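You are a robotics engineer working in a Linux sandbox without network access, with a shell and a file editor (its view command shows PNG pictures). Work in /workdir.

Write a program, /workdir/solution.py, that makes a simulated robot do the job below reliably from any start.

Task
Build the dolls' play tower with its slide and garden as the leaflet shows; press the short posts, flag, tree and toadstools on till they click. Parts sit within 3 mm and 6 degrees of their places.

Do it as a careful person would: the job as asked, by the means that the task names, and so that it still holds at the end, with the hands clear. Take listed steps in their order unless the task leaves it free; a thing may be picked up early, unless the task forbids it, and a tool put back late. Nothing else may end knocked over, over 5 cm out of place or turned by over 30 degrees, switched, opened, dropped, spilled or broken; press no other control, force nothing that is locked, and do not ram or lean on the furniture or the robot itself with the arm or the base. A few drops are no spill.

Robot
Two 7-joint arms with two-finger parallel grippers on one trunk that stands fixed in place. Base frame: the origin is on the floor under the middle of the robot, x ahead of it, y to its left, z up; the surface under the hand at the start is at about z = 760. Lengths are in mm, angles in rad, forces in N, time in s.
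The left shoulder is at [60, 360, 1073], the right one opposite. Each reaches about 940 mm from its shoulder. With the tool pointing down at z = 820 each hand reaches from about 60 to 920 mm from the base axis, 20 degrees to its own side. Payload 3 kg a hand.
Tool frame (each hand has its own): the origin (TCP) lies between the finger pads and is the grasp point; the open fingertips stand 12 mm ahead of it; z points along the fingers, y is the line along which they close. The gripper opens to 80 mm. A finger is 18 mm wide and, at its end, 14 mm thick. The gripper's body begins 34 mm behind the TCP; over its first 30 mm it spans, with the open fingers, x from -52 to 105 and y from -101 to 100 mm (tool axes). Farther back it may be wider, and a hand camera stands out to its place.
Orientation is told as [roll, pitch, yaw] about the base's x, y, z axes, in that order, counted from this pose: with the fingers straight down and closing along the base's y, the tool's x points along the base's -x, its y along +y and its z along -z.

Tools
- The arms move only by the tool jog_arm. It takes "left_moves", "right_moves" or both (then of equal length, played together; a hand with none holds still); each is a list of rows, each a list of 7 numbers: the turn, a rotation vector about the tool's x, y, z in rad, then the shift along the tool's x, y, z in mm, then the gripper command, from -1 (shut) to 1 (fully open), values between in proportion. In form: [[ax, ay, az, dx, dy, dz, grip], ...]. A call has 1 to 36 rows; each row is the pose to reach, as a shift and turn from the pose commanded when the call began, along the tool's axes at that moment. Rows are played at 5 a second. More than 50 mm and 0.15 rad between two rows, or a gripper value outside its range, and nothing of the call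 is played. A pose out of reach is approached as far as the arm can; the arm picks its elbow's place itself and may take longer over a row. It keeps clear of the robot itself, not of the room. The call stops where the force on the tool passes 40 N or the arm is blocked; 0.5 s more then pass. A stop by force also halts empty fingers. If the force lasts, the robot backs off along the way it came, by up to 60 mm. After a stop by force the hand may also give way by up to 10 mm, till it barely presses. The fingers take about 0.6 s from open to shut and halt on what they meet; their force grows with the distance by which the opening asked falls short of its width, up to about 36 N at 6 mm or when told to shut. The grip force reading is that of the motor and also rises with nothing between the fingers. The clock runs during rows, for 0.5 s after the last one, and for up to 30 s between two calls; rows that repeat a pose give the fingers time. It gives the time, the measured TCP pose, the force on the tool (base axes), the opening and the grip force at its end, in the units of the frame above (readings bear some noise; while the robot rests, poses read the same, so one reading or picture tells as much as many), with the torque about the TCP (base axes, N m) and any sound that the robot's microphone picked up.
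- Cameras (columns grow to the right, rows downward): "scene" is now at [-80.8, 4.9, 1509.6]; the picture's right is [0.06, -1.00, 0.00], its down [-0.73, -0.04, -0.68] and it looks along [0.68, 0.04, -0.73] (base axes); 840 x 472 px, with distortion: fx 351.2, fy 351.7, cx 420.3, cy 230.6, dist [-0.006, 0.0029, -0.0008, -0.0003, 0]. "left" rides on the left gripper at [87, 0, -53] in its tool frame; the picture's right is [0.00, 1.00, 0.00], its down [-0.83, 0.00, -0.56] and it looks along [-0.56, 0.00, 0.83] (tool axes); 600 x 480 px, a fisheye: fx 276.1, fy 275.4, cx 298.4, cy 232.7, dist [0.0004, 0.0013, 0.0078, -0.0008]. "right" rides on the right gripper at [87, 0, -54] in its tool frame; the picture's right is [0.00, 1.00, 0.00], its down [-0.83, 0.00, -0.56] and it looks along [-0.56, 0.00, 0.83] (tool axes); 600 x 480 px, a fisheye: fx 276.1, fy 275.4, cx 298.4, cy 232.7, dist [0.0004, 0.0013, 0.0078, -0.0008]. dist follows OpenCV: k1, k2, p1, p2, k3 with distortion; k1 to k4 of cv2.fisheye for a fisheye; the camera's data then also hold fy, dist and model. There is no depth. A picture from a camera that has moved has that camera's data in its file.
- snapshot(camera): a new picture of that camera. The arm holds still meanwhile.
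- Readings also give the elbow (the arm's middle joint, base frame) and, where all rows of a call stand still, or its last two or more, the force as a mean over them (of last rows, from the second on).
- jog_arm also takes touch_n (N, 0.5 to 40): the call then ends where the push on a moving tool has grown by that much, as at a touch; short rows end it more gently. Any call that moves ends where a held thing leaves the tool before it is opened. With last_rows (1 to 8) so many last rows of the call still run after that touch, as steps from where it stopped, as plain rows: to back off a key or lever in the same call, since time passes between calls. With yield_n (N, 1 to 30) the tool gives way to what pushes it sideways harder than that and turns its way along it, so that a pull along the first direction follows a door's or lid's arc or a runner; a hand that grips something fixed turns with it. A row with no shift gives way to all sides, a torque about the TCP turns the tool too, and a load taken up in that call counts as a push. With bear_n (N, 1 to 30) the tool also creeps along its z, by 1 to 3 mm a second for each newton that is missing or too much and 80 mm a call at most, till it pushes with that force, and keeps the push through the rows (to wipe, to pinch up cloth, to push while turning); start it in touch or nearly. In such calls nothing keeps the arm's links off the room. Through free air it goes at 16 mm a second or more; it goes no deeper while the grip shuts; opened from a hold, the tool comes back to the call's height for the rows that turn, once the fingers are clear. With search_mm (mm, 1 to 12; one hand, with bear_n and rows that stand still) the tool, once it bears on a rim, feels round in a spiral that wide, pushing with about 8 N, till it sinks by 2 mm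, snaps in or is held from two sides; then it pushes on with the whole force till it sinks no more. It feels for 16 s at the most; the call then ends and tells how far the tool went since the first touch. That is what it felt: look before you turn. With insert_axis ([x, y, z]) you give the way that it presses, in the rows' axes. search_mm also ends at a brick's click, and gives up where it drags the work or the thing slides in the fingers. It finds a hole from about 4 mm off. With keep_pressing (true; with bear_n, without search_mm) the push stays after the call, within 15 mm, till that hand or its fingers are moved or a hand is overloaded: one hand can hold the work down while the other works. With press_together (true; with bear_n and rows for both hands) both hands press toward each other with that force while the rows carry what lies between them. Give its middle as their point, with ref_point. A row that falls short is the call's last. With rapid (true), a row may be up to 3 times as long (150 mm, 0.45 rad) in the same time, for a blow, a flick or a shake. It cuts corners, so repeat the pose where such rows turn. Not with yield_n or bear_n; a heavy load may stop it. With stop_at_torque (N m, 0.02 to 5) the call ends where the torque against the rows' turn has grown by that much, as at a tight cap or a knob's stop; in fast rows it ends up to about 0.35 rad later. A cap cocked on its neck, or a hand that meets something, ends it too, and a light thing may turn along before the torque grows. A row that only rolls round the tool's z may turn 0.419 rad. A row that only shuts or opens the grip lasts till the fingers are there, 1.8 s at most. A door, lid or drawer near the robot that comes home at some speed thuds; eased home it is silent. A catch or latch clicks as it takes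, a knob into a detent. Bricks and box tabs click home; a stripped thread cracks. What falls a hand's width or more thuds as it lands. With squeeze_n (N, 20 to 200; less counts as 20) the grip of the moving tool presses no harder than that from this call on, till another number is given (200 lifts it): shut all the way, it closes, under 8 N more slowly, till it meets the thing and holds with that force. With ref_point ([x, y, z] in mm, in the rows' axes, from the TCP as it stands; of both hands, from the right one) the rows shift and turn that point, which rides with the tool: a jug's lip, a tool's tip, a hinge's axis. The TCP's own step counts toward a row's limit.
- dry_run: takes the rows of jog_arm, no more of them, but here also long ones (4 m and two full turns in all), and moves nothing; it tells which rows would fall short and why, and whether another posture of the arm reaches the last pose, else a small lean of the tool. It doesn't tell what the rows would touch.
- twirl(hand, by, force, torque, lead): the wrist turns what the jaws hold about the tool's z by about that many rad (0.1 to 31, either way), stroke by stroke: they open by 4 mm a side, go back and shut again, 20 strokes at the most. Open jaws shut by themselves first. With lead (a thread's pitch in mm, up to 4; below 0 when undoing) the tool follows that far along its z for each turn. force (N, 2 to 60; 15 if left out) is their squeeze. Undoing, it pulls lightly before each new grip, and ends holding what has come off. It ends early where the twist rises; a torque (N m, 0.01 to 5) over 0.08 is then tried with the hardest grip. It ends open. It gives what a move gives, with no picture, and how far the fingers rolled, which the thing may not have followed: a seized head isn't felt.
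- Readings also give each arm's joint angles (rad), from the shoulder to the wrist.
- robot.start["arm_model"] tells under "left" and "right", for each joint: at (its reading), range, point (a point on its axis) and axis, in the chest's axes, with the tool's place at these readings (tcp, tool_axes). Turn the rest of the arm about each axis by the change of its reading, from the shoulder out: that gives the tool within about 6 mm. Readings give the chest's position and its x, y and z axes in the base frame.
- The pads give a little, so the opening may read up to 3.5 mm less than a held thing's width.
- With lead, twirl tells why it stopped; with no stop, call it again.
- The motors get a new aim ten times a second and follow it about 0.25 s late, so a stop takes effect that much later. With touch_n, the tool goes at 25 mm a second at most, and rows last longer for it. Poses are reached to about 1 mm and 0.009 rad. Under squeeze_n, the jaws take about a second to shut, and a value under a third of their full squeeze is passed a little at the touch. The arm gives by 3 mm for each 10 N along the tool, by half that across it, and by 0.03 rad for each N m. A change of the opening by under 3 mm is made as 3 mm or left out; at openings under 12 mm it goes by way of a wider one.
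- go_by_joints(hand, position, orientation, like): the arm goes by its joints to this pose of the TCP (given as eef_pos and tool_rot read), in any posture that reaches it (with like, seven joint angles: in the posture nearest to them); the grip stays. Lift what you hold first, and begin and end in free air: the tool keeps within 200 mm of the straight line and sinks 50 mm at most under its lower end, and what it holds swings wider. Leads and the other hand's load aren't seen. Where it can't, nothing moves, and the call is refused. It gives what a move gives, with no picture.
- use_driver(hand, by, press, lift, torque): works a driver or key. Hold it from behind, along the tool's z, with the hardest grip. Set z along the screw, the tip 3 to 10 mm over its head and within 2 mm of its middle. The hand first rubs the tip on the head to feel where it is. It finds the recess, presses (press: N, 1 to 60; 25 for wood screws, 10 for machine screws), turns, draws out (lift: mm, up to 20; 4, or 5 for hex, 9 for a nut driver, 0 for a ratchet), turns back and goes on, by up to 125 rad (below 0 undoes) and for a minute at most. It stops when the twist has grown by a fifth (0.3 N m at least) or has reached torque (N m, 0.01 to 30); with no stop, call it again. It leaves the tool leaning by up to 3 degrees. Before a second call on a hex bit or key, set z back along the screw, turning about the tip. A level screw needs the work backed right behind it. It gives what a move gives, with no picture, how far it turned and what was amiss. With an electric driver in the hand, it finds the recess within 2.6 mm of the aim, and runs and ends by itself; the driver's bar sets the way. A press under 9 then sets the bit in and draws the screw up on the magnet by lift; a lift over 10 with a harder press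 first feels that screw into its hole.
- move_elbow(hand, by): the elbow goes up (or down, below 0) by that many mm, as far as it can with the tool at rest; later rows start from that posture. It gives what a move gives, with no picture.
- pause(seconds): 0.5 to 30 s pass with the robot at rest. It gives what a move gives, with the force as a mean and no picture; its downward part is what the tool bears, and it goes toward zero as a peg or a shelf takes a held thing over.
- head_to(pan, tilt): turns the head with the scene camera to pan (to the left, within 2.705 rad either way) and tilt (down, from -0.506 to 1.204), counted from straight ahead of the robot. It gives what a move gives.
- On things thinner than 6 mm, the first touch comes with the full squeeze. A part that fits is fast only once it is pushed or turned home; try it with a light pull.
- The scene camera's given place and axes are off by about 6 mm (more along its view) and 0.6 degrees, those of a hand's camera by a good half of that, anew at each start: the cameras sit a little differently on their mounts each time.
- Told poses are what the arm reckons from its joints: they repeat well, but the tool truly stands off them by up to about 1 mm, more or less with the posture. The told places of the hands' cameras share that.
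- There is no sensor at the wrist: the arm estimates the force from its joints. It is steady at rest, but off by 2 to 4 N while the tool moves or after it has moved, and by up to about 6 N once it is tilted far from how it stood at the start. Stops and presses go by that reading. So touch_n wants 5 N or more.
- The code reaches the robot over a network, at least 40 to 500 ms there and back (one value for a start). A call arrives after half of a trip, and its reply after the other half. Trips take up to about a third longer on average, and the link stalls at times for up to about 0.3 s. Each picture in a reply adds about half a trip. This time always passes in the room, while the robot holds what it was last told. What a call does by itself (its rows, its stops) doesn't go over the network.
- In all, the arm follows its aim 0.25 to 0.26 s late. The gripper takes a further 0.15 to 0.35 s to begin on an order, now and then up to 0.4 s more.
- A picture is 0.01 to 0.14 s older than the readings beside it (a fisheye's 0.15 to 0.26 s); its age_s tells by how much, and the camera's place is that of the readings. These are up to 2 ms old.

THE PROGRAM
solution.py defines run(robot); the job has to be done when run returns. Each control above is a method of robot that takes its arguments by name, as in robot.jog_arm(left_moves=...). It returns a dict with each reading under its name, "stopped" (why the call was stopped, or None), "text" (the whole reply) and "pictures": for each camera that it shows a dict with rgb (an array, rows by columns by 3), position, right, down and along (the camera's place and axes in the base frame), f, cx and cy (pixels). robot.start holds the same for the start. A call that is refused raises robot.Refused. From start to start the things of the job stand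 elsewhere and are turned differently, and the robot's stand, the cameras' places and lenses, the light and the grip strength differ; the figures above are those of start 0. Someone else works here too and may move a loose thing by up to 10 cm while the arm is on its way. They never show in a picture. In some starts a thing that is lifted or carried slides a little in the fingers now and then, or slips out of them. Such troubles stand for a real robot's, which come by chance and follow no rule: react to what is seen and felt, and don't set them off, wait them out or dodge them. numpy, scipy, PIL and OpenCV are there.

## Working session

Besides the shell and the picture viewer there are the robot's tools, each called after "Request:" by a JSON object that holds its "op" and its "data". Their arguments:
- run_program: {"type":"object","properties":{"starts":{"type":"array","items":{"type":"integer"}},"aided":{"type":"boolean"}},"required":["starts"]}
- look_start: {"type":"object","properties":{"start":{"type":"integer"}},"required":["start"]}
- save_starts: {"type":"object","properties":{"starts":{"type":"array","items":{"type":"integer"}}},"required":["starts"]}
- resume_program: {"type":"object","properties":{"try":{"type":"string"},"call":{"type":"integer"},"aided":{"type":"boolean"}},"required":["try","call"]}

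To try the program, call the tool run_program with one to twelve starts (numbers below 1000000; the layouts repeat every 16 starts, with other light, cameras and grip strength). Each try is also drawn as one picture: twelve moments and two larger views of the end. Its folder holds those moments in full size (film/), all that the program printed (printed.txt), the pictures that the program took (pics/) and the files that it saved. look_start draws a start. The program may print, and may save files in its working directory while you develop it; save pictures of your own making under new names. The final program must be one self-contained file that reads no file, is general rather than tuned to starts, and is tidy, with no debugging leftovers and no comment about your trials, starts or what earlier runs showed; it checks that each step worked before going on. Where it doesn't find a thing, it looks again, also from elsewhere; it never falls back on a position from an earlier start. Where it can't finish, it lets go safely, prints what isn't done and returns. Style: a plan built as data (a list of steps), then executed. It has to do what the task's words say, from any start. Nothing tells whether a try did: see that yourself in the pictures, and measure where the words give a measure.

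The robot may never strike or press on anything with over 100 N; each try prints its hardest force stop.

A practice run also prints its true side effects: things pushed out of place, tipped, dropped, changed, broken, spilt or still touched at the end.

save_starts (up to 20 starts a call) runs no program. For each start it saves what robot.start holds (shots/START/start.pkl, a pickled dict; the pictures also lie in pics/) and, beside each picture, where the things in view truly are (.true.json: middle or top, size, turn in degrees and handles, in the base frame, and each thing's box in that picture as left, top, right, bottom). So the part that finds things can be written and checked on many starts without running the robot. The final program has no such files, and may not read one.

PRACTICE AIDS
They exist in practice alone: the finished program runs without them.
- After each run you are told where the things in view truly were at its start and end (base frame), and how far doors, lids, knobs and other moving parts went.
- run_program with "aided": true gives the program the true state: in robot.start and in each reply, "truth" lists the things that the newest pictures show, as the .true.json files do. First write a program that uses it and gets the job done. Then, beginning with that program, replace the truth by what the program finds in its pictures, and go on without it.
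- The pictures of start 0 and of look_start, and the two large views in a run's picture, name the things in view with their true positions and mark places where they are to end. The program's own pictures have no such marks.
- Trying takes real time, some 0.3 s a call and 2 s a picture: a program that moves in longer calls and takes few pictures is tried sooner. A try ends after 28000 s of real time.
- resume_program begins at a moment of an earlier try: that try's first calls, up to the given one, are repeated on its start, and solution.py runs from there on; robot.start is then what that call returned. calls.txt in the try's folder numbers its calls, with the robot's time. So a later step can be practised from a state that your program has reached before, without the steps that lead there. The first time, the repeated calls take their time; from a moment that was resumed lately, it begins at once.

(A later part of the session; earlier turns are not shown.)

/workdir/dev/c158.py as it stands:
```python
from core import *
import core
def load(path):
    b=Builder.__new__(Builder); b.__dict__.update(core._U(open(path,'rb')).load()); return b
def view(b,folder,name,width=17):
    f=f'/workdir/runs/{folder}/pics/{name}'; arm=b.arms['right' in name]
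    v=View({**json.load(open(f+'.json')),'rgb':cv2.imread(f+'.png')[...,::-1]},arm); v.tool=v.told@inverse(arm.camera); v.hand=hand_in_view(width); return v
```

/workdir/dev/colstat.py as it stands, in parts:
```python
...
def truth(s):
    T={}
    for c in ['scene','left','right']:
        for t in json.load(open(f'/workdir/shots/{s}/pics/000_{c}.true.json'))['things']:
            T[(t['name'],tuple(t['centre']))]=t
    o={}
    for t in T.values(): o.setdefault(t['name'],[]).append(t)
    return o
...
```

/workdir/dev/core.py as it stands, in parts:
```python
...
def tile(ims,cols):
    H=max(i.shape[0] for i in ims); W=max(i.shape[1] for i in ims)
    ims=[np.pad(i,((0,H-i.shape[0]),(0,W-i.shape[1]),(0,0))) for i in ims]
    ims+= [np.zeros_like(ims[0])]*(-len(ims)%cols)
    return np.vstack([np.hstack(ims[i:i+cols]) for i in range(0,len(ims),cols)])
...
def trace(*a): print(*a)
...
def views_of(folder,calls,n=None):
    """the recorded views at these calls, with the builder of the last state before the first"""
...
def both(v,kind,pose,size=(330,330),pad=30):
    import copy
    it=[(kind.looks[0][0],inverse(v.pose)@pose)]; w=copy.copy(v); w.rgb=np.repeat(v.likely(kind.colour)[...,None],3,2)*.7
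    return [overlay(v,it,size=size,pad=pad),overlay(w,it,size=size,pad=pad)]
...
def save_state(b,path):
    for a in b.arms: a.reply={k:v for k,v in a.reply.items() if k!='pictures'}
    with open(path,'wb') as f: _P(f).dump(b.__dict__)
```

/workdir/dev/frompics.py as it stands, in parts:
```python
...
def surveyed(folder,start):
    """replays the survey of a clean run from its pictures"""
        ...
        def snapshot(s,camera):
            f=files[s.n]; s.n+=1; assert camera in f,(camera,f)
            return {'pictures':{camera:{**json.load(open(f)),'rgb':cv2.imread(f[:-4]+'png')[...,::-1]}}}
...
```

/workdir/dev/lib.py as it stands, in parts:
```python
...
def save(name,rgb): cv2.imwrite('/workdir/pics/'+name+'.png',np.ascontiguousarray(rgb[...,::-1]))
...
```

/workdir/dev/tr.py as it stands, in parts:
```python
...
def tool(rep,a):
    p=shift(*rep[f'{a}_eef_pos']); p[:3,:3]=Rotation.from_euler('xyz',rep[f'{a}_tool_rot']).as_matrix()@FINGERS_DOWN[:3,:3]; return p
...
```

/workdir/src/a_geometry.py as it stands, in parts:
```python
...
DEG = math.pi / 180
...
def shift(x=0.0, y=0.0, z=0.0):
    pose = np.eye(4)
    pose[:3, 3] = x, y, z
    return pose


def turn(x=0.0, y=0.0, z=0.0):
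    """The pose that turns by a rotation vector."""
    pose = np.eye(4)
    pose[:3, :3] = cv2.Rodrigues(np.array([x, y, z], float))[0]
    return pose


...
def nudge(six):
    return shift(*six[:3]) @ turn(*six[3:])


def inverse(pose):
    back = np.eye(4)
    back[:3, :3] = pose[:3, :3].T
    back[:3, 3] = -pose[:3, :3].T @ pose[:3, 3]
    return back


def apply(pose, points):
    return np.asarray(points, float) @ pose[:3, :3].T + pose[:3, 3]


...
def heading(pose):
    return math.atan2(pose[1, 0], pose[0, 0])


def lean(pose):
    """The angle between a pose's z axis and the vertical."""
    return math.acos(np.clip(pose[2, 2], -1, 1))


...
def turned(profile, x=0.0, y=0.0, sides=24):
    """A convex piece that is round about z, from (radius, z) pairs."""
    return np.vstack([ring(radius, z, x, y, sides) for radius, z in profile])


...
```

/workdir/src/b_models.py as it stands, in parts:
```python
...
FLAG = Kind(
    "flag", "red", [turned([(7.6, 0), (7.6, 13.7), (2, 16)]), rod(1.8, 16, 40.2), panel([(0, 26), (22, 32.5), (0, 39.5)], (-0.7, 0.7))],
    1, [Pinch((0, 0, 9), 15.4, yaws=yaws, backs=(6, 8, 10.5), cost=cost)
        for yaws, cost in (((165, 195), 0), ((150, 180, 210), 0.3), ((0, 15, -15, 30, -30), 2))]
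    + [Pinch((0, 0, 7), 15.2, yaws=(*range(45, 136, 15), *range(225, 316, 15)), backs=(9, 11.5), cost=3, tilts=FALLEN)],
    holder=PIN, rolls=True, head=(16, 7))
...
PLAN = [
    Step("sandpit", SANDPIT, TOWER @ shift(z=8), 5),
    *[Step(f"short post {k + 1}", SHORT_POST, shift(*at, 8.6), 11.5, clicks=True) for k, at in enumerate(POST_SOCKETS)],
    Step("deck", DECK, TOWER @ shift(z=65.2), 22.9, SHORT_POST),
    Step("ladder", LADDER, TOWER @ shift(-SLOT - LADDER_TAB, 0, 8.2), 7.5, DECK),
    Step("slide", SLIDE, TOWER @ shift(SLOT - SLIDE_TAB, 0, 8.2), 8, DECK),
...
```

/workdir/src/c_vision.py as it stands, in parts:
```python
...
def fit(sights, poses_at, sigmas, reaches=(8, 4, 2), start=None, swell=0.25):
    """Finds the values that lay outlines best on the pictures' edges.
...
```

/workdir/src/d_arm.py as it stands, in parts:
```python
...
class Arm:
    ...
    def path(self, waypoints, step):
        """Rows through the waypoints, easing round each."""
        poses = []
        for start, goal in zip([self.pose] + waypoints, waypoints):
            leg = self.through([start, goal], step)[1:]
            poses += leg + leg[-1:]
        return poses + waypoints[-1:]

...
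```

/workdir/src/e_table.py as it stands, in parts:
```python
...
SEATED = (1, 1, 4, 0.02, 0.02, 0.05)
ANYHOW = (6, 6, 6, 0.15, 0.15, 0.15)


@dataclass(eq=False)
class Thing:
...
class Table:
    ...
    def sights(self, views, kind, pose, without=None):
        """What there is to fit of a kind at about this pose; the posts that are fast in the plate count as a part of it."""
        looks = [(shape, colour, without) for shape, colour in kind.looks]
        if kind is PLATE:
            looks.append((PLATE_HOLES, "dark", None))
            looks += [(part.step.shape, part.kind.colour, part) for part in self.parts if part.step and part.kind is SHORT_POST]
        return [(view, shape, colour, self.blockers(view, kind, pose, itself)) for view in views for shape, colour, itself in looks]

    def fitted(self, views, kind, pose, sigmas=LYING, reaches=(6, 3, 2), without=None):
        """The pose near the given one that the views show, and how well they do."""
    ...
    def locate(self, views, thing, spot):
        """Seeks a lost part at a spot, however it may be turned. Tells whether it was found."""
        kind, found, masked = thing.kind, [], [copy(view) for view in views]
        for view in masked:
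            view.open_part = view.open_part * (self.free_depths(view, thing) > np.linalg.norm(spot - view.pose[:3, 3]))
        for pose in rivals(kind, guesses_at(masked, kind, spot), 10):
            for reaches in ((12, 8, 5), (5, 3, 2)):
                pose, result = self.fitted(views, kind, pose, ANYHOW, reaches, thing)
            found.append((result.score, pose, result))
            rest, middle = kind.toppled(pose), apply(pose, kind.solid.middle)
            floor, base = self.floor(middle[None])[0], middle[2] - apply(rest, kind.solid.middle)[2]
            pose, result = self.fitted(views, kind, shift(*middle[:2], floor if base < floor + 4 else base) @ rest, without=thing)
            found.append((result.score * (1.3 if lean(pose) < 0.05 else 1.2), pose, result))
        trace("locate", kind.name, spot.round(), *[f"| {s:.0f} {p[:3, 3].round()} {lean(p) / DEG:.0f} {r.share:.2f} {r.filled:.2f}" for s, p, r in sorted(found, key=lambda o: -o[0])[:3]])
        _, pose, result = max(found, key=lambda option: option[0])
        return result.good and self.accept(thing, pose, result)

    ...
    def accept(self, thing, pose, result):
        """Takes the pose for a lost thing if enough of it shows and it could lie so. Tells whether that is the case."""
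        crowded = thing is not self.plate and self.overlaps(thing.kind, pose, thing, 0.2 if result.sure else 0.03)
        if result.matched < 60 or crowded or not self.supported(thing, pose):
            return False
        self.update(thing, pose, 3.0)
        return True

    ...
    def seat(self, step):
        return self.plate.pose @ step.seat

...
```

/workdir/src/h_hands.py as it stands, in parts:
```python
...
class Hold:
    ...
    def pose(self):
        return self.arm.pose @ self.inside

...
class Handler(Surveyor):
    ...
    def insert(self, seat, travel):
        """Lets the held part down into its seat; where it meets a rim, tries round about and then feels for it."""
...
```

```bash
cd /workdir && cat dev/ed.py && python - <<'E'
import sys; sys.path.insert(0,'dev')
s=open('src/e_table.py').read()
s=s.replace('''ANYHOW = (6, 6, 6, 0.15, 0.15, 0.15)
''','''ANYHOW = (6, 6, 6, 0.15, 0.15, 0.15)
# Paper and light on the table can pass for a pale part, but only with a lower score than this.
PALE_SCORE = 290
''')
s=s.replace('''        """Seeks a lost part at a spot, however it may be turned. Tells whether it was found."""''','''        """Seeks a lost part at a spot, however it may be turned. Tells whether it was found.

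        A weak sign of a pale part counts only once a whole search has found no strong one.
        """''')
s=s.replace('''        _, pose, result = max(found, key=lambda option: option[0])
        return result.good and self.accept(thing, pose, result)''','''        score, pose, result = max(found, key=lambda option: option[0])
        weak = kind.pale and score < PALE_SCORE
        return result.good and (not weak or thing.searches > 1) and self.accept(thing, pose, result)''')
open('src/e_table.py','w').write(s)
E
diff -r src old/src_059; grep -n "pale" src/*.py
```

```text
def sub(f,a,b):
    f='/workdir/src/'+f if '/' not in f else f
    s=open(f).read(); assert a in s,(f,a); open(f,'w').write(s.replace(a,b,1))
def span(f,a,b,new):
    f='/workdir/src/'+f
    s=open(f).read(); i=s.index(a); j=s.index(b,i) if b else len(s); open(f,'w').write(s[:i]+new+s[j:])
diff -r src/e_table.py old/src_059/e_table.py
9,10d8
< # Paper and light on the table can pass for a pale part, but only with a lower score than this.
< PALE_SCORE = 290
280,283c278
<         """Seeks a lost part at a spot, however it may be turned. Tells whether it was found.
< 
<         A weak sign of a pale part counts only once a whole search has found no strong one.
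<         """
---
>         """Seeks a lost part at a spot, however it may be turned. Tells whether it was found."""
296,298c291,292
<         score, pose, result = max(found, key=lambda option: option[0])
<         weak = kind.pale and score < PALE_SCORE
<         return result.good and (not weak or thing.searches > 1) and self.accept(thing, pose, result)
---
>         _, pose, result = max(found, key=lambda option: option[0])
>         return result.good and self.accept(thing, pose, result)
src/b_models.py:32:    pale: bool = False        # whether it is about as white as the table
src/b_models.py:122:    holder=Shape([box((-19, 19), (-7, 7), (-1, 8))], 3), raised=1, pale=True)
src/c_vision.py:110:            palest = np.clip(0.75 * cv2.blur(saturation, (41, 41)), 0.19, 0.28)
src/c_vision.py:111:            white = ramp(palest - saturation, 0, 0.08) * ramp(value, 0.22, 0.1)
src/e_table.py:9:# Paper and light on the table can pass for a pale part, but only with a lower score than this.
src/e_table.py:282:        A weak sign of a pale part counts only once a whole search has found no strong one.
src/e_table.py:297:        weak = kind.pale and score < PALE_SCORE
src/e_table.py:337:                    if result.filled < 0.45 and not kind.pale:
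src/g_survey.py:195:        if not thing.kind.pale:
src/h_hands.py:140:            if start is None or not result.sure and not (kind.pale and result.good):
src/h_hands.py:329:            shows = result.good or result.filled > 0.6 and (part.clicked or part.kind.pale and result.faint)
```

```bash
cd /workdir && grep -n -A14 "^FLAG" src/b_models.py; cat runs/060_start141/printed.txt; python - <<'E'
import cv2,glob,os,numpy as np
fs=sorted(glob.glob('runs/060_start141/pics/*.png'),key=lambda f:int(os.path.basename(f).split('_')[0]))
fs=fs[-48:]
ims=[]
for f in fs:
    im=cv2.resize(cv2.imread(f)[::-1,::-1],(240,192),interpolation=cv2.INTER_AREA); cv2.putText(im,os.path.basename(f)[:5],(3,16),0,.6,(0,0,255),2); ims.append(im)
ims+=[np.zeros_like(ims[0])]*(-len(ims)%8)
cv2.imwrite('pics/w.png',np.vstack([np.hstack(ims[i:i+8]) for i in range(0,len(ims),8)]))
E
```

```text
150:FLAG = Kind(
151-    "flag", "red", [turned([(7.6, 0), (7.6, 13.7), (2, 16)]), rod(1.8, 16, 40.2), panel([(0, 26), (22, 32.5), (0, 39.5)], (-0.7, 0.7))],
152-    1, [Pinch((0, 0, 9), 15.4, yaws=yaws, backs=(6, 8, 10.5), cost=cost)
153-        for yaws, cost in (((165, 195), 0), ((150, 180, 210), 0.3), ((0, 15, -15, 30, -30), 2))]
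154-    + [Pinch((0, 0, 7), 15.2, yaws=(*range(45, 136, 15), *range(225, 316, 15)), backs=(9, 11.5), cost=3, tilts=FALLEN)],
155-    holder=PIN, rolls=True, head=(16, 7))
156-
157-LADDER = Kind(
158-    "ladder", "teal",
159-    both_sides([(-23.6, 0), (11, 0), (11, 78.5), (1, 78.5), (-23.6, 8)], 21.3, 24)
160-    + [box((x, x + 11), (-22, 22), (z - 1.25, z + 1.25)) for x, z in ((-18.6, 16.4), (-12.7, 32.9), (-7, 49.4))]
161-    + [box((8.5, 27.3), (-24, 24), (65.8, 68.2)), box((20.4, 25), (-14, 14), (58.5, 65.8))],
162-    1, [Pinch((-2, 0, 58), 48, yaws=(0, 180), backs=(3, 8)), Pinch((-5, 0, 48), 48, yaws=(0, 180), backs=(3, 8), cost=0.5)]
163-    + [Pinch((-1, y, 42), 24, yaws=(90, 270), backs=(2, 6), cost=3, tilts=FALLEN) for y in (-22.6, 22.6)])
164-LADDER_TAB = 22.7
slide: stopped in row 4 (right hand): the held thing left the tool; the commanded pose is now the measured one
The play tower is built.
```

View /workdir/pics/w.png

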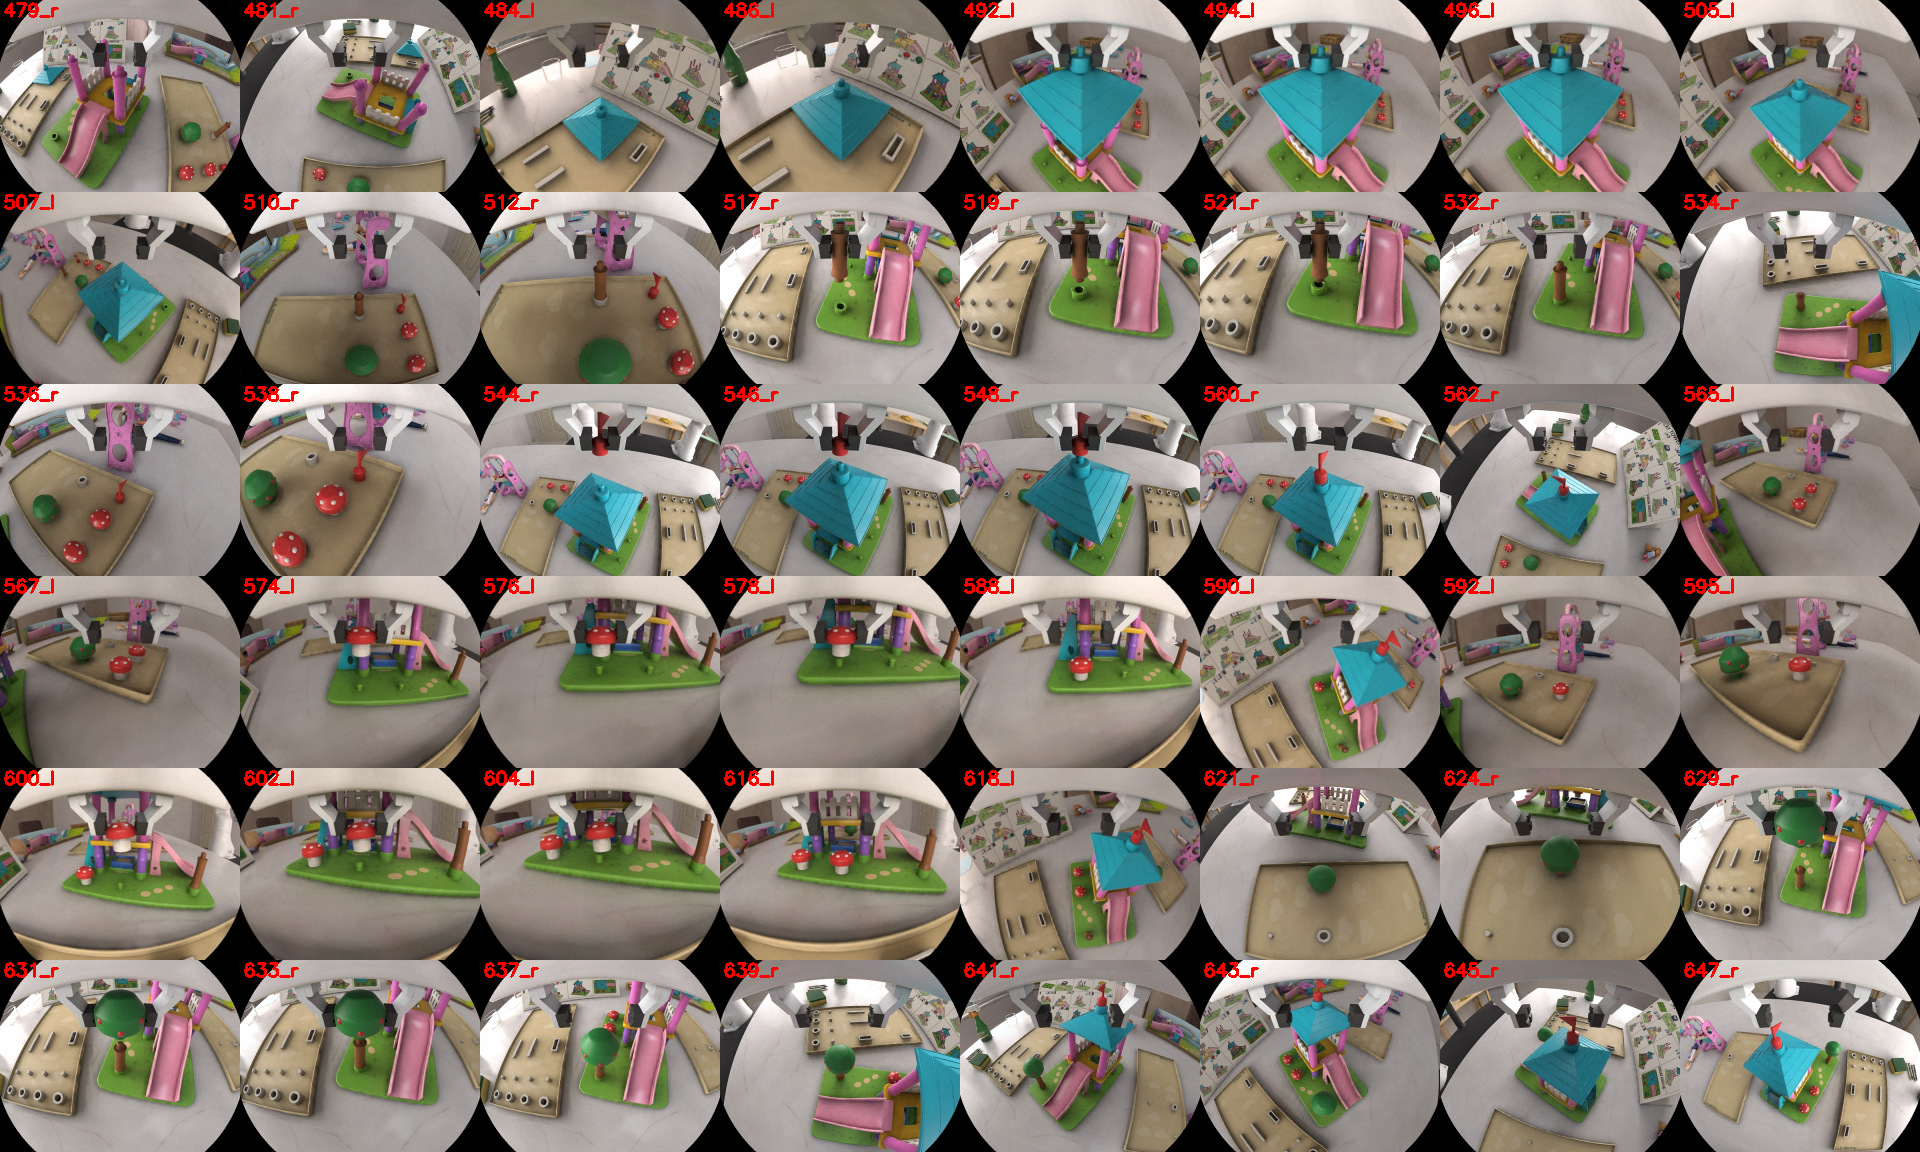

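```bash
cd /workdir && cat > dev/t141.py <<'E'
from frompics import *
from c158 import load,view
if not os.path.exists('/tmp/s141.pkl'):
    b,views,r=surveyed('060_start141',141)
    del b.travel,b.look
    for a in b.arms: a.robot=None
    save_state(b,'/tmp/s141.pkl')
b=load('/tmp/s141.pkl'); t=b.table
flag=next(p for p in t.parts if p.kind is FLAG); print('survey',flag.pose[:3,3],heading(flag.pose)/DEG,'plate',heading(t.plate.pose)/DEG,t.plate.pose[:3,3])
print([ (x['centre'],x.get('turn')) for k,v in truth(141).items() if 'flag' in k or 'plate' in k for x in v])
t.parts=[flag]
F='060_start141'; ims=[]
vs=[view(b,F,f'{n}_right',26) for n in (536,538)]
for v in vs:
    p,r=t.fitted([v],FLAG,flag.pose,(3,3,.6,.003,.003,.1),(6,3,2),flag); print('approach',p[:3,3],heading(p)/DEG,r.share,'tool',heading(v.tool)/DEG,lean(v.tool)/DEG); ims+=both(v,FLAG,p,size=(260,260),pad=12)
p,r=t.fitted(vs,FLAG,flag.pose,(3,3,.6,.003,.003,.1),(6,3,2),flag); print('both',p[:3,3],heading(p)/DEG,r.share)
step=next(s for s in PLAN if s.kind is FLAG); seat=t.seat(step)
for n in (544,546,548):
    v=view(b,F,f'{n}_right',15); 
    best=None
    for back in (6,8,10.5):
      for d in (-.15,0,.15):
        p0=shift(*apply(v.tool,np.array([0,0,back])))@turn(z=heading(seat)+d)@shift(z=-9)
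        p,r=t.fitted([v],FLAG,p0,(1,1,1.5,.01,.01,.3),(14,6,3,2,2),flag)
        if not best or r.score>best[1].score: best=p,r
    p,r=best; print('held',p[:3,3],heading(p)/DEG,round(r.share,2),'tool',heading(v.tool)/DEG,lean(v.tool)/DEG); ims+=both(v,FLAG,p,size=(260,260),pad=12)
for n in ('560_right','562_right','590_left','618_left','643_right','645_right','647_right'):
    v=view(b,F,n,26 if n<'563' else 80); p,r=t.fitted([v],FLAG,seat,(5,5,3,.02,.02,.3),(20,14,8,4,2,2),flag); print(n,p[:3,3],heading(p)/DEG,round(r.share,2)); ims+=both(v,FLAG,p,size=(260,260),pad=12)
save('v',tile(ims,6))
E
python dev/t141.py; sed -n 540,562p runs/060_start141/calls.txt
```

```text
left [ 1.36 -1.21 -3.92] [-0.09 -0.19  0.13] 0.89 [ 634.82 -103.55  760.  ]
right [-0.83  0.59  1.49] [-0.17  0.12  0.07] 0.87 [ 634.11 -102.95  760.  ]
tray [-2.82 -1.73 -0.19 -0.    0.   -0.  ] 0.72 1803
tray [-3.06  0.93  1.35  0.   -0.   -0.  ] 0.49 1260
survey [ 538.4  -414.24  764.28] -86.62751907881294 plate 161.57526374678463 [ 634.11 -102.95  760.  ]
[([635.0, -103.0, 770.0], None)]
approach [ 538.49 -414.33  764.31] -87.8960431075932 0.9831457974767426 tool 123.64494714124295 171.76676069058192
approach [ 538.87 -414.59  764.36] -89.40579451843901 0.9430545633809252 tool 122.31086873468614 172.03537868699436
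both [ 538.71 -414.42  764.45] -89.11983628473362 0.9675087748897065
held [ 658.01 -138.68 1022.18] 162.58414684424736 0.91 tool 11.685932351063181 171.61322658300793
held [ 659.82 -137.09  988.3 ] 162.56183306763106 0.88 tool 12.18802423164407 172.248709928761
held [ 659.19 -136.86  977.46] 160.86620779561886 0.91 tool 12.133480122090369 172.09395595499578
560_right [ 660.23 -137.17  966.57] 163.4765036151387 0.94
562_right [ 660.25 -137.64  965.5 ] 167.77684709041918 0.89
590_left [ 660.73 -134.91  966.83] 164.92435561416866 0.93
618_left [ 658.45 -134.68  966.28] 166.3360435677047 0.88
643_right [ 658.3  -136.64  964.87] 166.7591732880998 0.94
645_right [ 657.55 -134.41  965.43] 172.94109447336598 0.78
647_right [ 657.7  -134.2   966.98] 165.94372396040754 0.92
540 1241.0 s jog_arm
541 1241.2 s snapshot
542 1245.2 s jog_arm
543 1245.4 s snapshot
544 1248.7 s jog_arm
545 1250.4 s jog_arm
546 1252.1 s jog_arm
547 1259.5 s jog_arm
548 1259.7 s snapshot
549 1263.5 s jog_arm
550 1263.7 s snapshot
551 1265.7 s jog_arm
552 1265.9 s snapshot
553 1268.1 s jog_arm
554 1269.8 s jog_arm
555 1271.5 s jog_arm
556 1273.9 s jog_arm
557 1277.0 s jog_arm
558 1277.9 s jog_arm
559 1279.5 s jog_arm
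560 1283.2 s jog_arm
561 1287.5 s jog_arm
562 1288.9 s jog_arm
```

```bash
cd /workdir && sed -n 552,568p runs/060_start141/calls.txt; cat dev/twist.py; for k in 5 8 9 10 11; do echo "--- $k"; cat dev/tflag$k.py | head -40; done; grep -n -A22 "def push\|def press\|def grip" src/d_arm.py | head -70
```

```text
552 1265.9 s snapshot
553 1268.1 s jog_arm
554 1269.8 s jog_arm
555 1271.5 s jog_arm
556 1273.9 s jog_arm
557 1277.0 s jog_arm
558 1277.9 s jog_arm
559 1279.5 s jog_arm
560 1283.2 s jog_arm
561 1287.5 s jog_arm
562 1288.9 s jog_arm
563 1291.9 s jog_arm
564 1292.1 s snapshot
565 1297.2 s jog_arm
566 1297.4 s snapshot
567 1303.4 s jog_arm
568 1309.4 s jog_arm
_fitted=Table.fitted
def _tw(self,views,kind,pose,sigmas=LYING,*a,**k):
    p,r=_fitted(self,views,kind,pose,sigmas,*a,**k)
    if kind is FLAG and sigmas[5]==0.1: p=p@turn(z=_CFG['twist']*DEG)
    return p,r
Table.fitted=_tw
--- 5
from core import *
f=sys.argv[1]; n=int(sys.argv[2])
R=Replay(f); snaps=[k+1+n for k,(nm,_,_) in enumerate(R.log) if nm=='snapshot']
b,views=views_of(f,snaps,n)
t=b.table; flag=[p for p in t.parts if p.kind is FLAG][0]; ims=[]; seat=t.seat([s for s in PLAN if s.kind is FLAG][0])
for c,v in zip(snaps,views):
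    pose,r=t.fitted([v],FLAG,seat,(3,3,3,.01,.01,.001),(14,8,4,2,2),flag)
    im=overlay(v,[(FLAG.looks[0][0],inverse(v.pose)@pose)],size=(300,330),pad=25); cv2.putText(im,f'{c}',(3,18),0,.6,(0,0,255),2); ims.append(im)
save('v',tile(ims,4))
--- 8
from core import *
import re,core
core.trace=lambda *a:None
data=[]
for d in sorted(glob.glob('/workdir/runs/0*_start*')):
    f=os.path.basename(d)
    if f[:3]<'024' or not os.path.exists(d+'/rec.pkl') or not os.path.exists(d+'/trace.txt'): continue
    tr=open(d+'/trace.txt').read()
    if 'placed flag' not in tr or 'state flag' not in tr: continue
    try:
        seg=tr[tr.index('state flag'):]; seg=seg[:seg.index('\n',seg.index('placed flag'))]
        seg=seg[seg.rindex('=='):]
        holds=[int(x) for x in re.findall(r'\[(\d+)\] hold',seg)][-3:]; rel=int(re.findall(r'\[(\d+)\] released',seg)[-1]); pl=int(re.findall(r'\[(\d+)\] placed flag',seg)[-1])
        n=min(k for k in (int(x.split('state_')[1][:-4]) for x in glob.glob(d+'/state_*.pkl')) if k>=pl)
        b,views=views_of(f,holds+[rel,pl],n)
        t=b.table; flag=[p for p in t.parts if p.kind is FLAG][0]; seat=t.seat(flag.step)
        after=[t.fitted([v],FLAG,seat,(3,3,3,.02,.02,.3),(14,8,4,2,2),flag)[1].values[5]/DEG for v in views[3:]]
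        pose,_=t.fitted([views[2]],FLAG,shift(z=12.5)@seat,(3,3,3,.01,.01,.001),(14,8,4,2,2),flag)
        inside=inverse(views[2].tool)@pose
        out=[]
        for v in views[:3]:
            p=v.tool@inside; S=t.sights([v],FLAG,p,flag); C=inverse(v.pose)@p
            r=fit(S,lambda x:[C@nudge(x)]*len(S),(1,.7,.8,.01,.012,.001),(6,3,2),None,.6)
            out.append(dict(C=C@nudge(r.values),likely=v.likely('red').astype(np.float16),rgb=(np.clip(v.rgb,0,1)*255).astype(np.uint8),focal=v.focal,centre=v.centre,dist=v.dist))
        data.append((f,heading(inside)/DEG,after,out))
    except Exception as e: print(f,repr(e))
pickle.dump(data,open('/tmp/flags.pkl','wb'))
--- 9
from core import *
data=pickle.load(open('/tmp/flags.pkl','rb'))
A=np.arange(-25,25.1,1)
for f,h,after,out in sorted(data,key=lambda d:abs(d[1])):
    res=[];tot=0
    for o in out:
        v=View.__new__(View); v.focal,v.centre,v.dist=o['focal'],o['centre'],o['dist']
        L=o['likely'].astype(np.float32)-.5
        def covered(a):
            m=np.zeros(L.shape,np.uint8)
            for piece in FLAG.pieces:
                px=v.pixels(apply(o['C']@turn(z=a*DEG),piece))
                cv2.fillConvexPoly(m,cv2.convexHull((px*16).round().astype(np.int32)),1,shift=4)
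            return L[m>0].sum()
        s=np.array([covered(a) for a in A]); s-=s[len(A)//2]; tot=tot+s
        k=np.argmax(s-.5*np.abs(A)); res.append(f'{A[k]:4.0f} ({s[k]:3.0f})')
    print(f'{f:13} {h:5.0f} after {after[0]:5.1f} {after[1]:5.1f} |',*res,'|',A[np.argmax(tot/3-.5*np.abs(A))])
--- 10
from core import *
import re,core
core.trace=lambda *a:None
rows=[]
for d in sorted(glob.glob('/workdir/runs/0*_start*')):
    f=os.path.basename(d)
    if f[:3]<'024' or not os.path.exists(d+'/rec.pkl') or not os.path.exists(d+'/trace.txt'): continue
    tr=open(d+'/trace.txt').read()
    if 'placed flag' not in tr or 'state flag' not in tr: continue
    try:
        seg=tr[tr.index('state flag'):]; seg=seg[:seg.index('\n',seg.index('placed flag'))]
        seg=seg[seg.rindex('=='):]
        holds=[int(x) for x in re.findall(r'\[(\d+)\] hold',seg)][-3:]; rel=int(re.findall(r'\[(\d+)\] released',seg)[-1]); pl=int(re.findall(r'\[(\d+)\] placed flag',seg)[-1])
        n=min(k for k in (int(x.split('state_')[1][:-4]) for x in glob.glob(d+'/state_*.pkl')) if k>=pl)
        b,views=views_of(f,holds+[rel,pl],n)
        t=b.table; flag=[p for p in t.parts if p.kind is FLAG][0]; seat=t.seat(flag.step)
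        after=[t.fitted([v],FLAG,seat,(3,3,3,.02,.02,.3),(14,8,4,2,2),flag)[1].values[5]/DEG for v in views[3:]]
        pose,_=t.fitted([views[2]],FLAG,shift(z=12.5)@seat,(3,3,3,.01,.01,.001),(14,8,4,2,2),flag)
        inside=inverse(views[2].tool)@pose
        out=[]
        for v in views[:3]:
            p=v.tool@inside; S=t.sights([v],FLAG,p,flag); C=inverse(v.pose)@p
            firm=fit(S,lambda x:[C@nudge(x)]*len(S),AS_TAKEN,(6,3,2),None,.6)
            fs=[fit(S,lambda x:[C@nudge(x)]*len(S),(1,.7,.8,.01,.012,.3),(14,6,3,2),(0,0,0,0,0,a),.6) for a in (-.2,.2)]
            out.append(f"{firm.values[5]/DEG:4.1f} {firm.share:.2f} ({' '.join(f'{r.values[5]/DEG:.0f}:{r.against(firm.values):.0f}/{firm.against(r.values):.0f}/{r.share:.2f}' for r in fs)})".ljust(42))
        print(f'{f:13}',f'{heading(inside)/DEG:5.0f}',seg.split('\n')[0].split()[4].rjust(3),f'after {after[0]:5.1f} {after[1]:5.1f} |',*out,flush=True)
    except Exception as e: print(f,repr(e))
--- 11
from core import *
import re,core
core.trace=lambda *a:None
step=[s for s in PLAN if s.kind is FLAG][0]
for d in sorted(glob.glob('/workdir/runs/0*_start*')):
    f=os.path.basename(d)
    if f[:3]<'030' or not os.path.exists(d+'/rec.pkl') or not os.path.exists(d+'/trace.txt'): continue
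    tr=open(d+'/trace.txt').read()
    if 'placed flag' not in tr or 'state flag' not in tr: continue
    try:
        n=int(re.findall(r'\[(\d+)\] state flag',tr)[0]); was=re.findall(r'== flag.*',tr)[-1]
        b=state(f,n); t0=time.time(); m=b.next_move(step)
        print(f'{f:13}',int(f.split('start')[1])%16,was[8:],'|',m.part.kind.name,m.step and m.step.name,m.take.arm.name,tilt_of(m.take.grip),round(heading(m.take.grip.frame)/DEG),'cost',round(m.take.grip.cost,1),round(m.take.cost,1),round(m.put.cost,1),'spins',round(m.take.arm.spin(m.take.tool)/DEG),round(m.take.arm.spin(m.put.tool)/DEG),round(time.time()-t0,1),flush=True)
    except Exception as e: print(f,repr(e))
236:    def push(self, way, force):
237-        """Goes slowly along a vector till the force has grown by so much. Tells whether it has."""
238-        return self.touch(self.path([shift(*way) @ self.pose], 1.0), force)
239-
240:    def press(self, force):
241-        """Presses down from a touch, a little toward the shoulder, since the arm gives way outward under load."""
242-        inward = unit((self.shoulder - self.pose[:3, 3]) * [1, 1, 0])
243-        missing = max(force - max(self.force[2], 0), 5)
244-        start, way = self.pose, (0.15 * inward - UP) * (GIVE * missing + 3)
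245-        if not self.push(way, missing):
246-            # Rows count from the pose that was asked, which now lies beyond the one that the hand has.
247-            self.play([shift(*(self.pose - start)[:3, 3] - way) @ self.pose])
248-
249:    def grip(self, opening):
250-        self.opening = float(np.clip(opening, 0, FULL_OPENING))
251-        self.play([self.pose] * 2)
252-
253-    def look(self):
254-        view = View(self.robot.snapshot(camera=self.name)["pictures"][self.name], self)
255-        self.pose = view.tool = view.told @ inverse(self.camera)
256-        view.hand = hand_in_view(self.width)
257-        return view
258-
259-
```

```bash
cd /workdir && cat > dev/tflag12.py <<'E'
from core import *
import re,core
core.trace=lambda *a:None
rows=[]
for d in sorted(glob.glob('/workdir/runs/0*_start*')):
    f=os.path.basename(d)
    if f[:3]<'024' or not os.path.exists(d+'/rec.pkl') or not os.path.exists(d+'/trace.txt'): continue
    tr=open(d+'/trace.txt').read()
    if 'placed flag' not in tr or 'state flag' not in tr: continue
    try:
        seg=tr[tr.index('state flag'):]; seg=seg[:seg.index('\n',seg.index('placed flag'))]
        seg=seg[seg.rindex('=='):]
        holds=[int(x) for x in re.findall(r'\[(\d+)\] hold',seg)][-3:]; rel=int(re.findall(r'\[(\d+)\] released',seg)[-1]); pl=int(re.findall(r'\[(\d+)\] placed flag',seg)[-1])
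        n=min(k for k in (int(x.split('state_')[1][:-4]) for x in glob.glob(d+'/state_*.pkl')) if k>=pl)
        b,views=views_of(f,holds+[rel,pl],n)
        t=b.table; flag=[p for p in t.parts if p.kind is FLAG][0]; seat=t.seat(flag.step)
        after=[t.fitted([v],FLAG,seat,(3,3,3,.02,.02,.3),(14,8,4,2,2),flag)[1].values[5]/DEG for v in views[3:]]
        pose,_=t.fitted([views[2]],FLAG,shift(z=12.5)@seat,(3,3,3,.01,.01,.001),(14,8,4,2,2),flag)
        inside=inverse(views[2].tool)@pose
        held=[]
        for v in views[:3]:
            p=v.tool@inside; S=t.sights([v],FLAG,p,flag); C=inverse(v.pose)@p
            held.append(fit(S,lambda x:[C@nudge(x)]*len(S),(1,.7,.8,.01,.012,.3),(6,3,2,2),None,.6).values[5]/DEG)
        print(f'{f:13}',f'{heading(inside)/DEG:5.0f}',seg.split('\n')[0].split()[4].rjust(3),f'held {np.mean(held):5.1f} after {after[0]:5.1f} {after[1]:5.1f} |',len(re.findall('sunk',seg)),re.findall(r'pressed (\d+)',seg),re.findall(r'pressed \d+ \S+ \[(.*)\]',seg)[-1:],'centred' in seg,flush=True)
    except Exception as e: print(f,repr(e))
E
timeout 560 python dev/tflag12.py
```

```text
026_start49      -0   0 held   0.7 after   3.2   0.9 | 1 [] [] True
026_start50    -164   0 held  -1.0 after   0.4   1.4 | 1 [] [] True
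026_start51    -150   8 held  -0.3 after   0.2   1.0 | 1 [] [] False
026_start53     180   0 held   2.3 after  -0.2  -1.2 | 1 [] [] True
026_start54    -150   8 held  -2.2 after  -0.3   0.5 | 1 [] [] True
026_start57     -31  16 held   0.3 after   0.9  -0.2 | 1 [] [] True
027_start52    -150   8 held  -1.3 after   0.1   1.1 | 1 [] [] False
027_start55    -180   8 held   1.9 after  -2.3   0.3 | 7 [] [] True
027_start58    -149  16 held  -1.3 after   0.5   2.2 | 1 ['18'] [' 1.  -1.  -1.1'] True
027_start60     180   0 held  -0.1 after   0.5  -0.1 | 1 [] [] True
027_start64    -180   0 held  -0.4 after   1.5   1.9 | 1 [] [] False
027_start68    -150   8 held  -2.9 after  -0.4   0.3 | 1 [] [] True
027_start78    -150   0 held  -1.2 after   0.2   0.5 | 1 ['18'] ['-0.7  1.5  4.7'] True
030_start67    -164  16 held  -2.3 after  -0.5   0.0 | 1 [] [] True
030_start75     179   0 held  -0.9 after  -0.7  -0.7 | 1 [] [] True
030_start77     -52  40 held  -0.1 after   0.8   1.3 | 1 [] [] True
030_start84    -150   8 held  -4.3 after  -0.6   0.5 | 1 ['18'] ['-0.4  1.8 -0.4'] False
030_start90     180   8 held   1.8 after   0.7   0.2 | 1 [] [] False
030_start95    -149  16 held  -0.9 after   0.5   1.9 | 1 [] [] False
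033_start100   -150   8 held  -4.3 after   0.2   1.1 | 1 [] [] False
033_start110   -179   0 held   1.6 after  -0.0  -0.4 | 1 [] [] False
033_start111    -31  16 held  -0.1 after  -0.2   0.6 | 1 [] [] True
033_start66    -163   0 held  -1.2 after   0.1   1.1 | 2 [] [] True
033_start70     -16   8 held  -0.2 after   0.4   0.3 | 1 [] [] False
033_start73    -180   8 held  -1.9 after  -0.9   2.3 | 1 [] [] True
033_start92    -180   0 held   1.3 after   0.1  -2.0 | 1 [] [] True
036_start104    180   0 held   2.5 after  -0.6  -1.9 | 1 ['18'] ['1.5 2.3 3.3'] False
036_start106    165   8 held  -0.3 after   0.1  -1.3 | 1 [] [] True
036_start65       0   0 held   0.0 after   3.9   1.6 | 1 [] [] True
036_start69    -180   0 held   0.3 after  10.0   8.6 | 1 [] [] True
036_start71    -164  16 held  -4.4 after  -5.9  -2.3 | 2 [] [] True
036_start83    -180   8 held  -1.5 after  -0.6  -0.0 | 1 [] [] True
036_start91    -165   8 held  -0.1 after  -0.0  -1.6 | 1 [] [] False
051_start109   -180   8 held  -0.3 after   0.4   1.6 | 1 [] [] True
051_start116   -150   8 held  -3.0 after   4.2   4.9 | 1 [] [] True
051_start126   -150   0 held  -0.5 after   0.5   0.3 | 1 [] [] True
051_start76     180   0 held   2.5 after  -0.5  -2.3 | 1 [] [] True
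051_start82    -180   8 held   2.8 after   0.5  -1.9 | 1 [] [] True
051_start86     -14   8 held  -0.4 after  -0.1   0.5 | 1 ['18'] ['0.4 1.1 3.9'] False
051_start89     180   8 held   2.0 after  -0.8   0.4 | 2 [] [] True
051_start96     179   0 held   1.6 after  -0.9  -0.2 | 1 [] [] True
055_start69 ValueError('substring not found')
057_start69 ValueError('min() iterable argument is empty')
058_start69 ValueError('min() iterable argument is empty')
```

```bash
cd /workdir && cat > solution.py <<'E'
def run(robot):
    for rep in (robot.start, robot.snapshot(camera="right")):
        print(rep.get("clock"), rep.get("right_eef_pos"), rep.get("right_tool_rot"), rep.get("right_ft_force"), rep.get("right_wrist_torque"), rep.get("right_width"), rep.get("stopped"))
        print([t for t in rep.get("truth") or [] if any(k in str(t) for k in ("flag", "roof", "plate"))])
    print(robot.start.get("text"))
    open("/workdir/dev/cfg.json")
E
```

```text
(no output)
```

Request:
{"op": "resume_program", "data": {"try": "060_start141", "call": 556, "aided": true}}

```text
start 141: the program ran to its end; ended at 1274 s after 1 calls; force stops 0; side effects: tower stool2 is still touched; picture: runs/063_start141/film.png
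truly, at the start (base frame, mm): tower lawn plate middle [635.0, -103.0, 770.0], turned 162.0 degrees; toy sandpit middle [714.0, -401.0, 773.0], turned -88.0 degrees; tall post middle [550.0, 204.0, 808.0], turned -90.0 degrees; tall post middle [550.0, 160.0, 808.0], turned -90.0 degrees; tall post middle [550.0, 116.0, 808.0], turned -90.0 degrees; tall post middle [550.0, 72.0, 808.0], turned -90.0 degrees; tower deck middle [638.0, 168.0, 776.0], turned -90.0 degrees; slide chute middle [802.0, -353.0, 804.0], turned -88.0 degrees; toy ladder middle [711.0, -311.0, 804.0], turned 92.0 degrees; toy railing middle [638.0, 74.0, 787.0], turned 0.0 degrees; toy railing middle [776.0, 74.0, 787.0], turned 0.0 degrees; tower roof middle [776.0, 166.0, 794.0], turned -90.0 degrees; short post middle [505.0, 204.0, 804.0], turned -90.0 degrees; short post middle [505.0, 160.0, 804.0], turned -90.0 degrees; short post middle [505.0, 116.0, 804.0], turned -90.0 degrees; short post middle [505.0, 72.0, 804.0], turned -90.0 degrees
truly, at the end (base frame, mm): tower lawn plate middle [632.0, -104.0, 770.0], turned 162.0 degrees; toy sandpit middle [662.0, -137.0, 777.0], turned 162.0 degrees; tall post middle [611.0, -162.0, 878.0], turned -124.0 degrees; tall post middle [712.0, -110.0, 878.0], turned -123.0 degrees; tall post middle [687.0, -187.0, 878.0], turned -138.0 degrees; tall post middle [636.0, -86.0, 878.0], turned -90.0 degrees; tower deck middle [661.0, -136.0, 829.0], turned 72.0 degrees; slide chute middle [565.0, -105.0, 808.0], turned 162.0 degrees; toy ladder middle [721.0, -155.0, 808.0], turned -18.0 degrees; toy railing middle [674.0, -95.0, 847.0], turned 162.0 degrees; toy railing middle [648.0, -176.0, 847.0], turned -18.0 degrees; tower roof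 middle [661.0, -136.0, 944.0], turned 162.0 degrees; short post middle [635.0, -86.0, 809.0], turned -34.0 degrees; short post middle [611.0, -162.0, 809.0], turned -79.0 degrees; short post middle [687.0, -187.0, 809.0], turned -122.0 degrees; short post middle [712.0, -110.0, 809.0], turned -123.0 degrees
1273.9 [381.8, -521.2, 1101.6] [-0.002, -0.007, -0.461] [-0.6, 1.9, -1.1] [-0.21, -0.03, 0.03] 26.5 stopped in row 8 (left hand): the force on the tool changed by as much as was asked; the commanded pose now lies on the row's line, as far along as the tool got
[{'name': 'tower lawn plate', 'centre': [632.0, -104.0, 770.0], 'size': [260.0, 170.0, 20.0], 'yaw': 162.0, 'tilt': 0, 'foot_top_z': [760.0, 780.0]}, {'name': 'tower roof', 'centre': [661.0, -136.0, 944.0], 'size': [112.0, 112.0, 60.0], 'yaw': 162.0, 'tilt': 0, 'foot_top_z': [914.0, 974.0]}]
None None None None None None None
[{'name': 'tower lawn plate', 'centre': [632.0, -104.0, 770.0], 'size': [260.0, 170.0, 20.0], 'yaw': 162.0, 'tilt': 0, 'foot_top_z': [760.0, 780.0]}, {'name': 'tower roof', 'centre': [661.0, -136.0, 944.0], 'size': [112.0, 112.0, 60.0], 'yaw': 162.0, 'tilt': 0, 'foot_top_z': [914.0, 974.0]}]
clock: 1273.9
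left_eef_pos: [673.4, -50.8, 806.9]
left_tool_rot: [0.007, -0.499, -1.63]
left_ft_force: [2.3, 2.1, 0.0]
left_wrist_torque: [-0.41, -0.19, 0.06]
left_width: 27.8
left_grip_force: 38.4
left_joint angles: [0.281, 0.888, 0.312, 1.555, 0.414, 0.553, -1.506]
left_elbow: [336.2, 254.2, 1211.9]
right_eef_pos: [381.8, -521.2, 1101.6]
right_tool_rot: [-0.002, -0.007, -0.461]
right_ft_force: [-0.6, 1.9, -1.1]
right_wrist_torque: [-0.21, -0.03, 0.03]
right_width: 26.5
right_grip_force: 0.0
right_joint angles: [-0.576, -0.62, 0.098, 2.58, 0.059, 1.175, -0.056]
right_elbow: [-34.1, -289.9, 1378.1]
left joints allow a turn about the tool's z of: [2.793, -3.84]
chest position: [0.0, 0.2, 1073.1]
chest axes: [[1.0, 0.0, 0.0], [0.0, 1.0, 0.0], [0.0, 0.0, 1.0]]
head pan, tilt: [-0.105, 0.798]
stopped in row 8 (left hand): the force on the tool changed by as much as was asked; the commanded pose now lies on the row's line, as far along as the tool got
```

```bash
cd /workdir; python - <<'E'
import glob,os
fs=sorted((os.path.basename(f)[:-4] for f in glob.glob('runs/060_start141/pics/*.png')),key=lambda f:int(f.split('_')[0]))[3:]
calls=[l.split() for l in open('runs/060_start141/calls.txt')]
it=iter(fs); on=False
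for c in calls:
    p=next(it) if c[3]=='snapshot' else ''
    if p.startswith('536'): on=True
    if on: print(*c,p)
    if p.startswith('562'): break
E
```

```text
487 1086.0 s snapshot 536_right
488 1089.7 s jog_arm 
489 1089.9 s snapshot 538_right
490 1093.2 s jog_arm 
491 1095.1 s jog_arm 
492 1096.8 s jog_arm 
493 1104.8 s jog_arm 
494 1107.5 s jog_arm 
495 1107.7 s snapshot 544_right
496 1110.6 s jog_arm 
497 1110.8 s snapshot 546_right
498 1112.7 s jog_arm 
499 1112.9 s snapshot 548_right
500 1115.0 s jog_arm 
501 1116.7 s jog_arm 
502 1118.4 s jog_arm 
503 1120.8 s jog_arm 
504 1124.0 s jog_arm 
505 1124.9 s jog_arm 
506 1127.0 s jog_arm 
507 1128.8 s jog_arm 
508 1130.3 s jog_arm 
509 1133.2 s jog_arm 
510 1133.4 s snapshot 560_right
511 1137.6 s jog_arm 
512 1137.8 s snapshot 562_right
```

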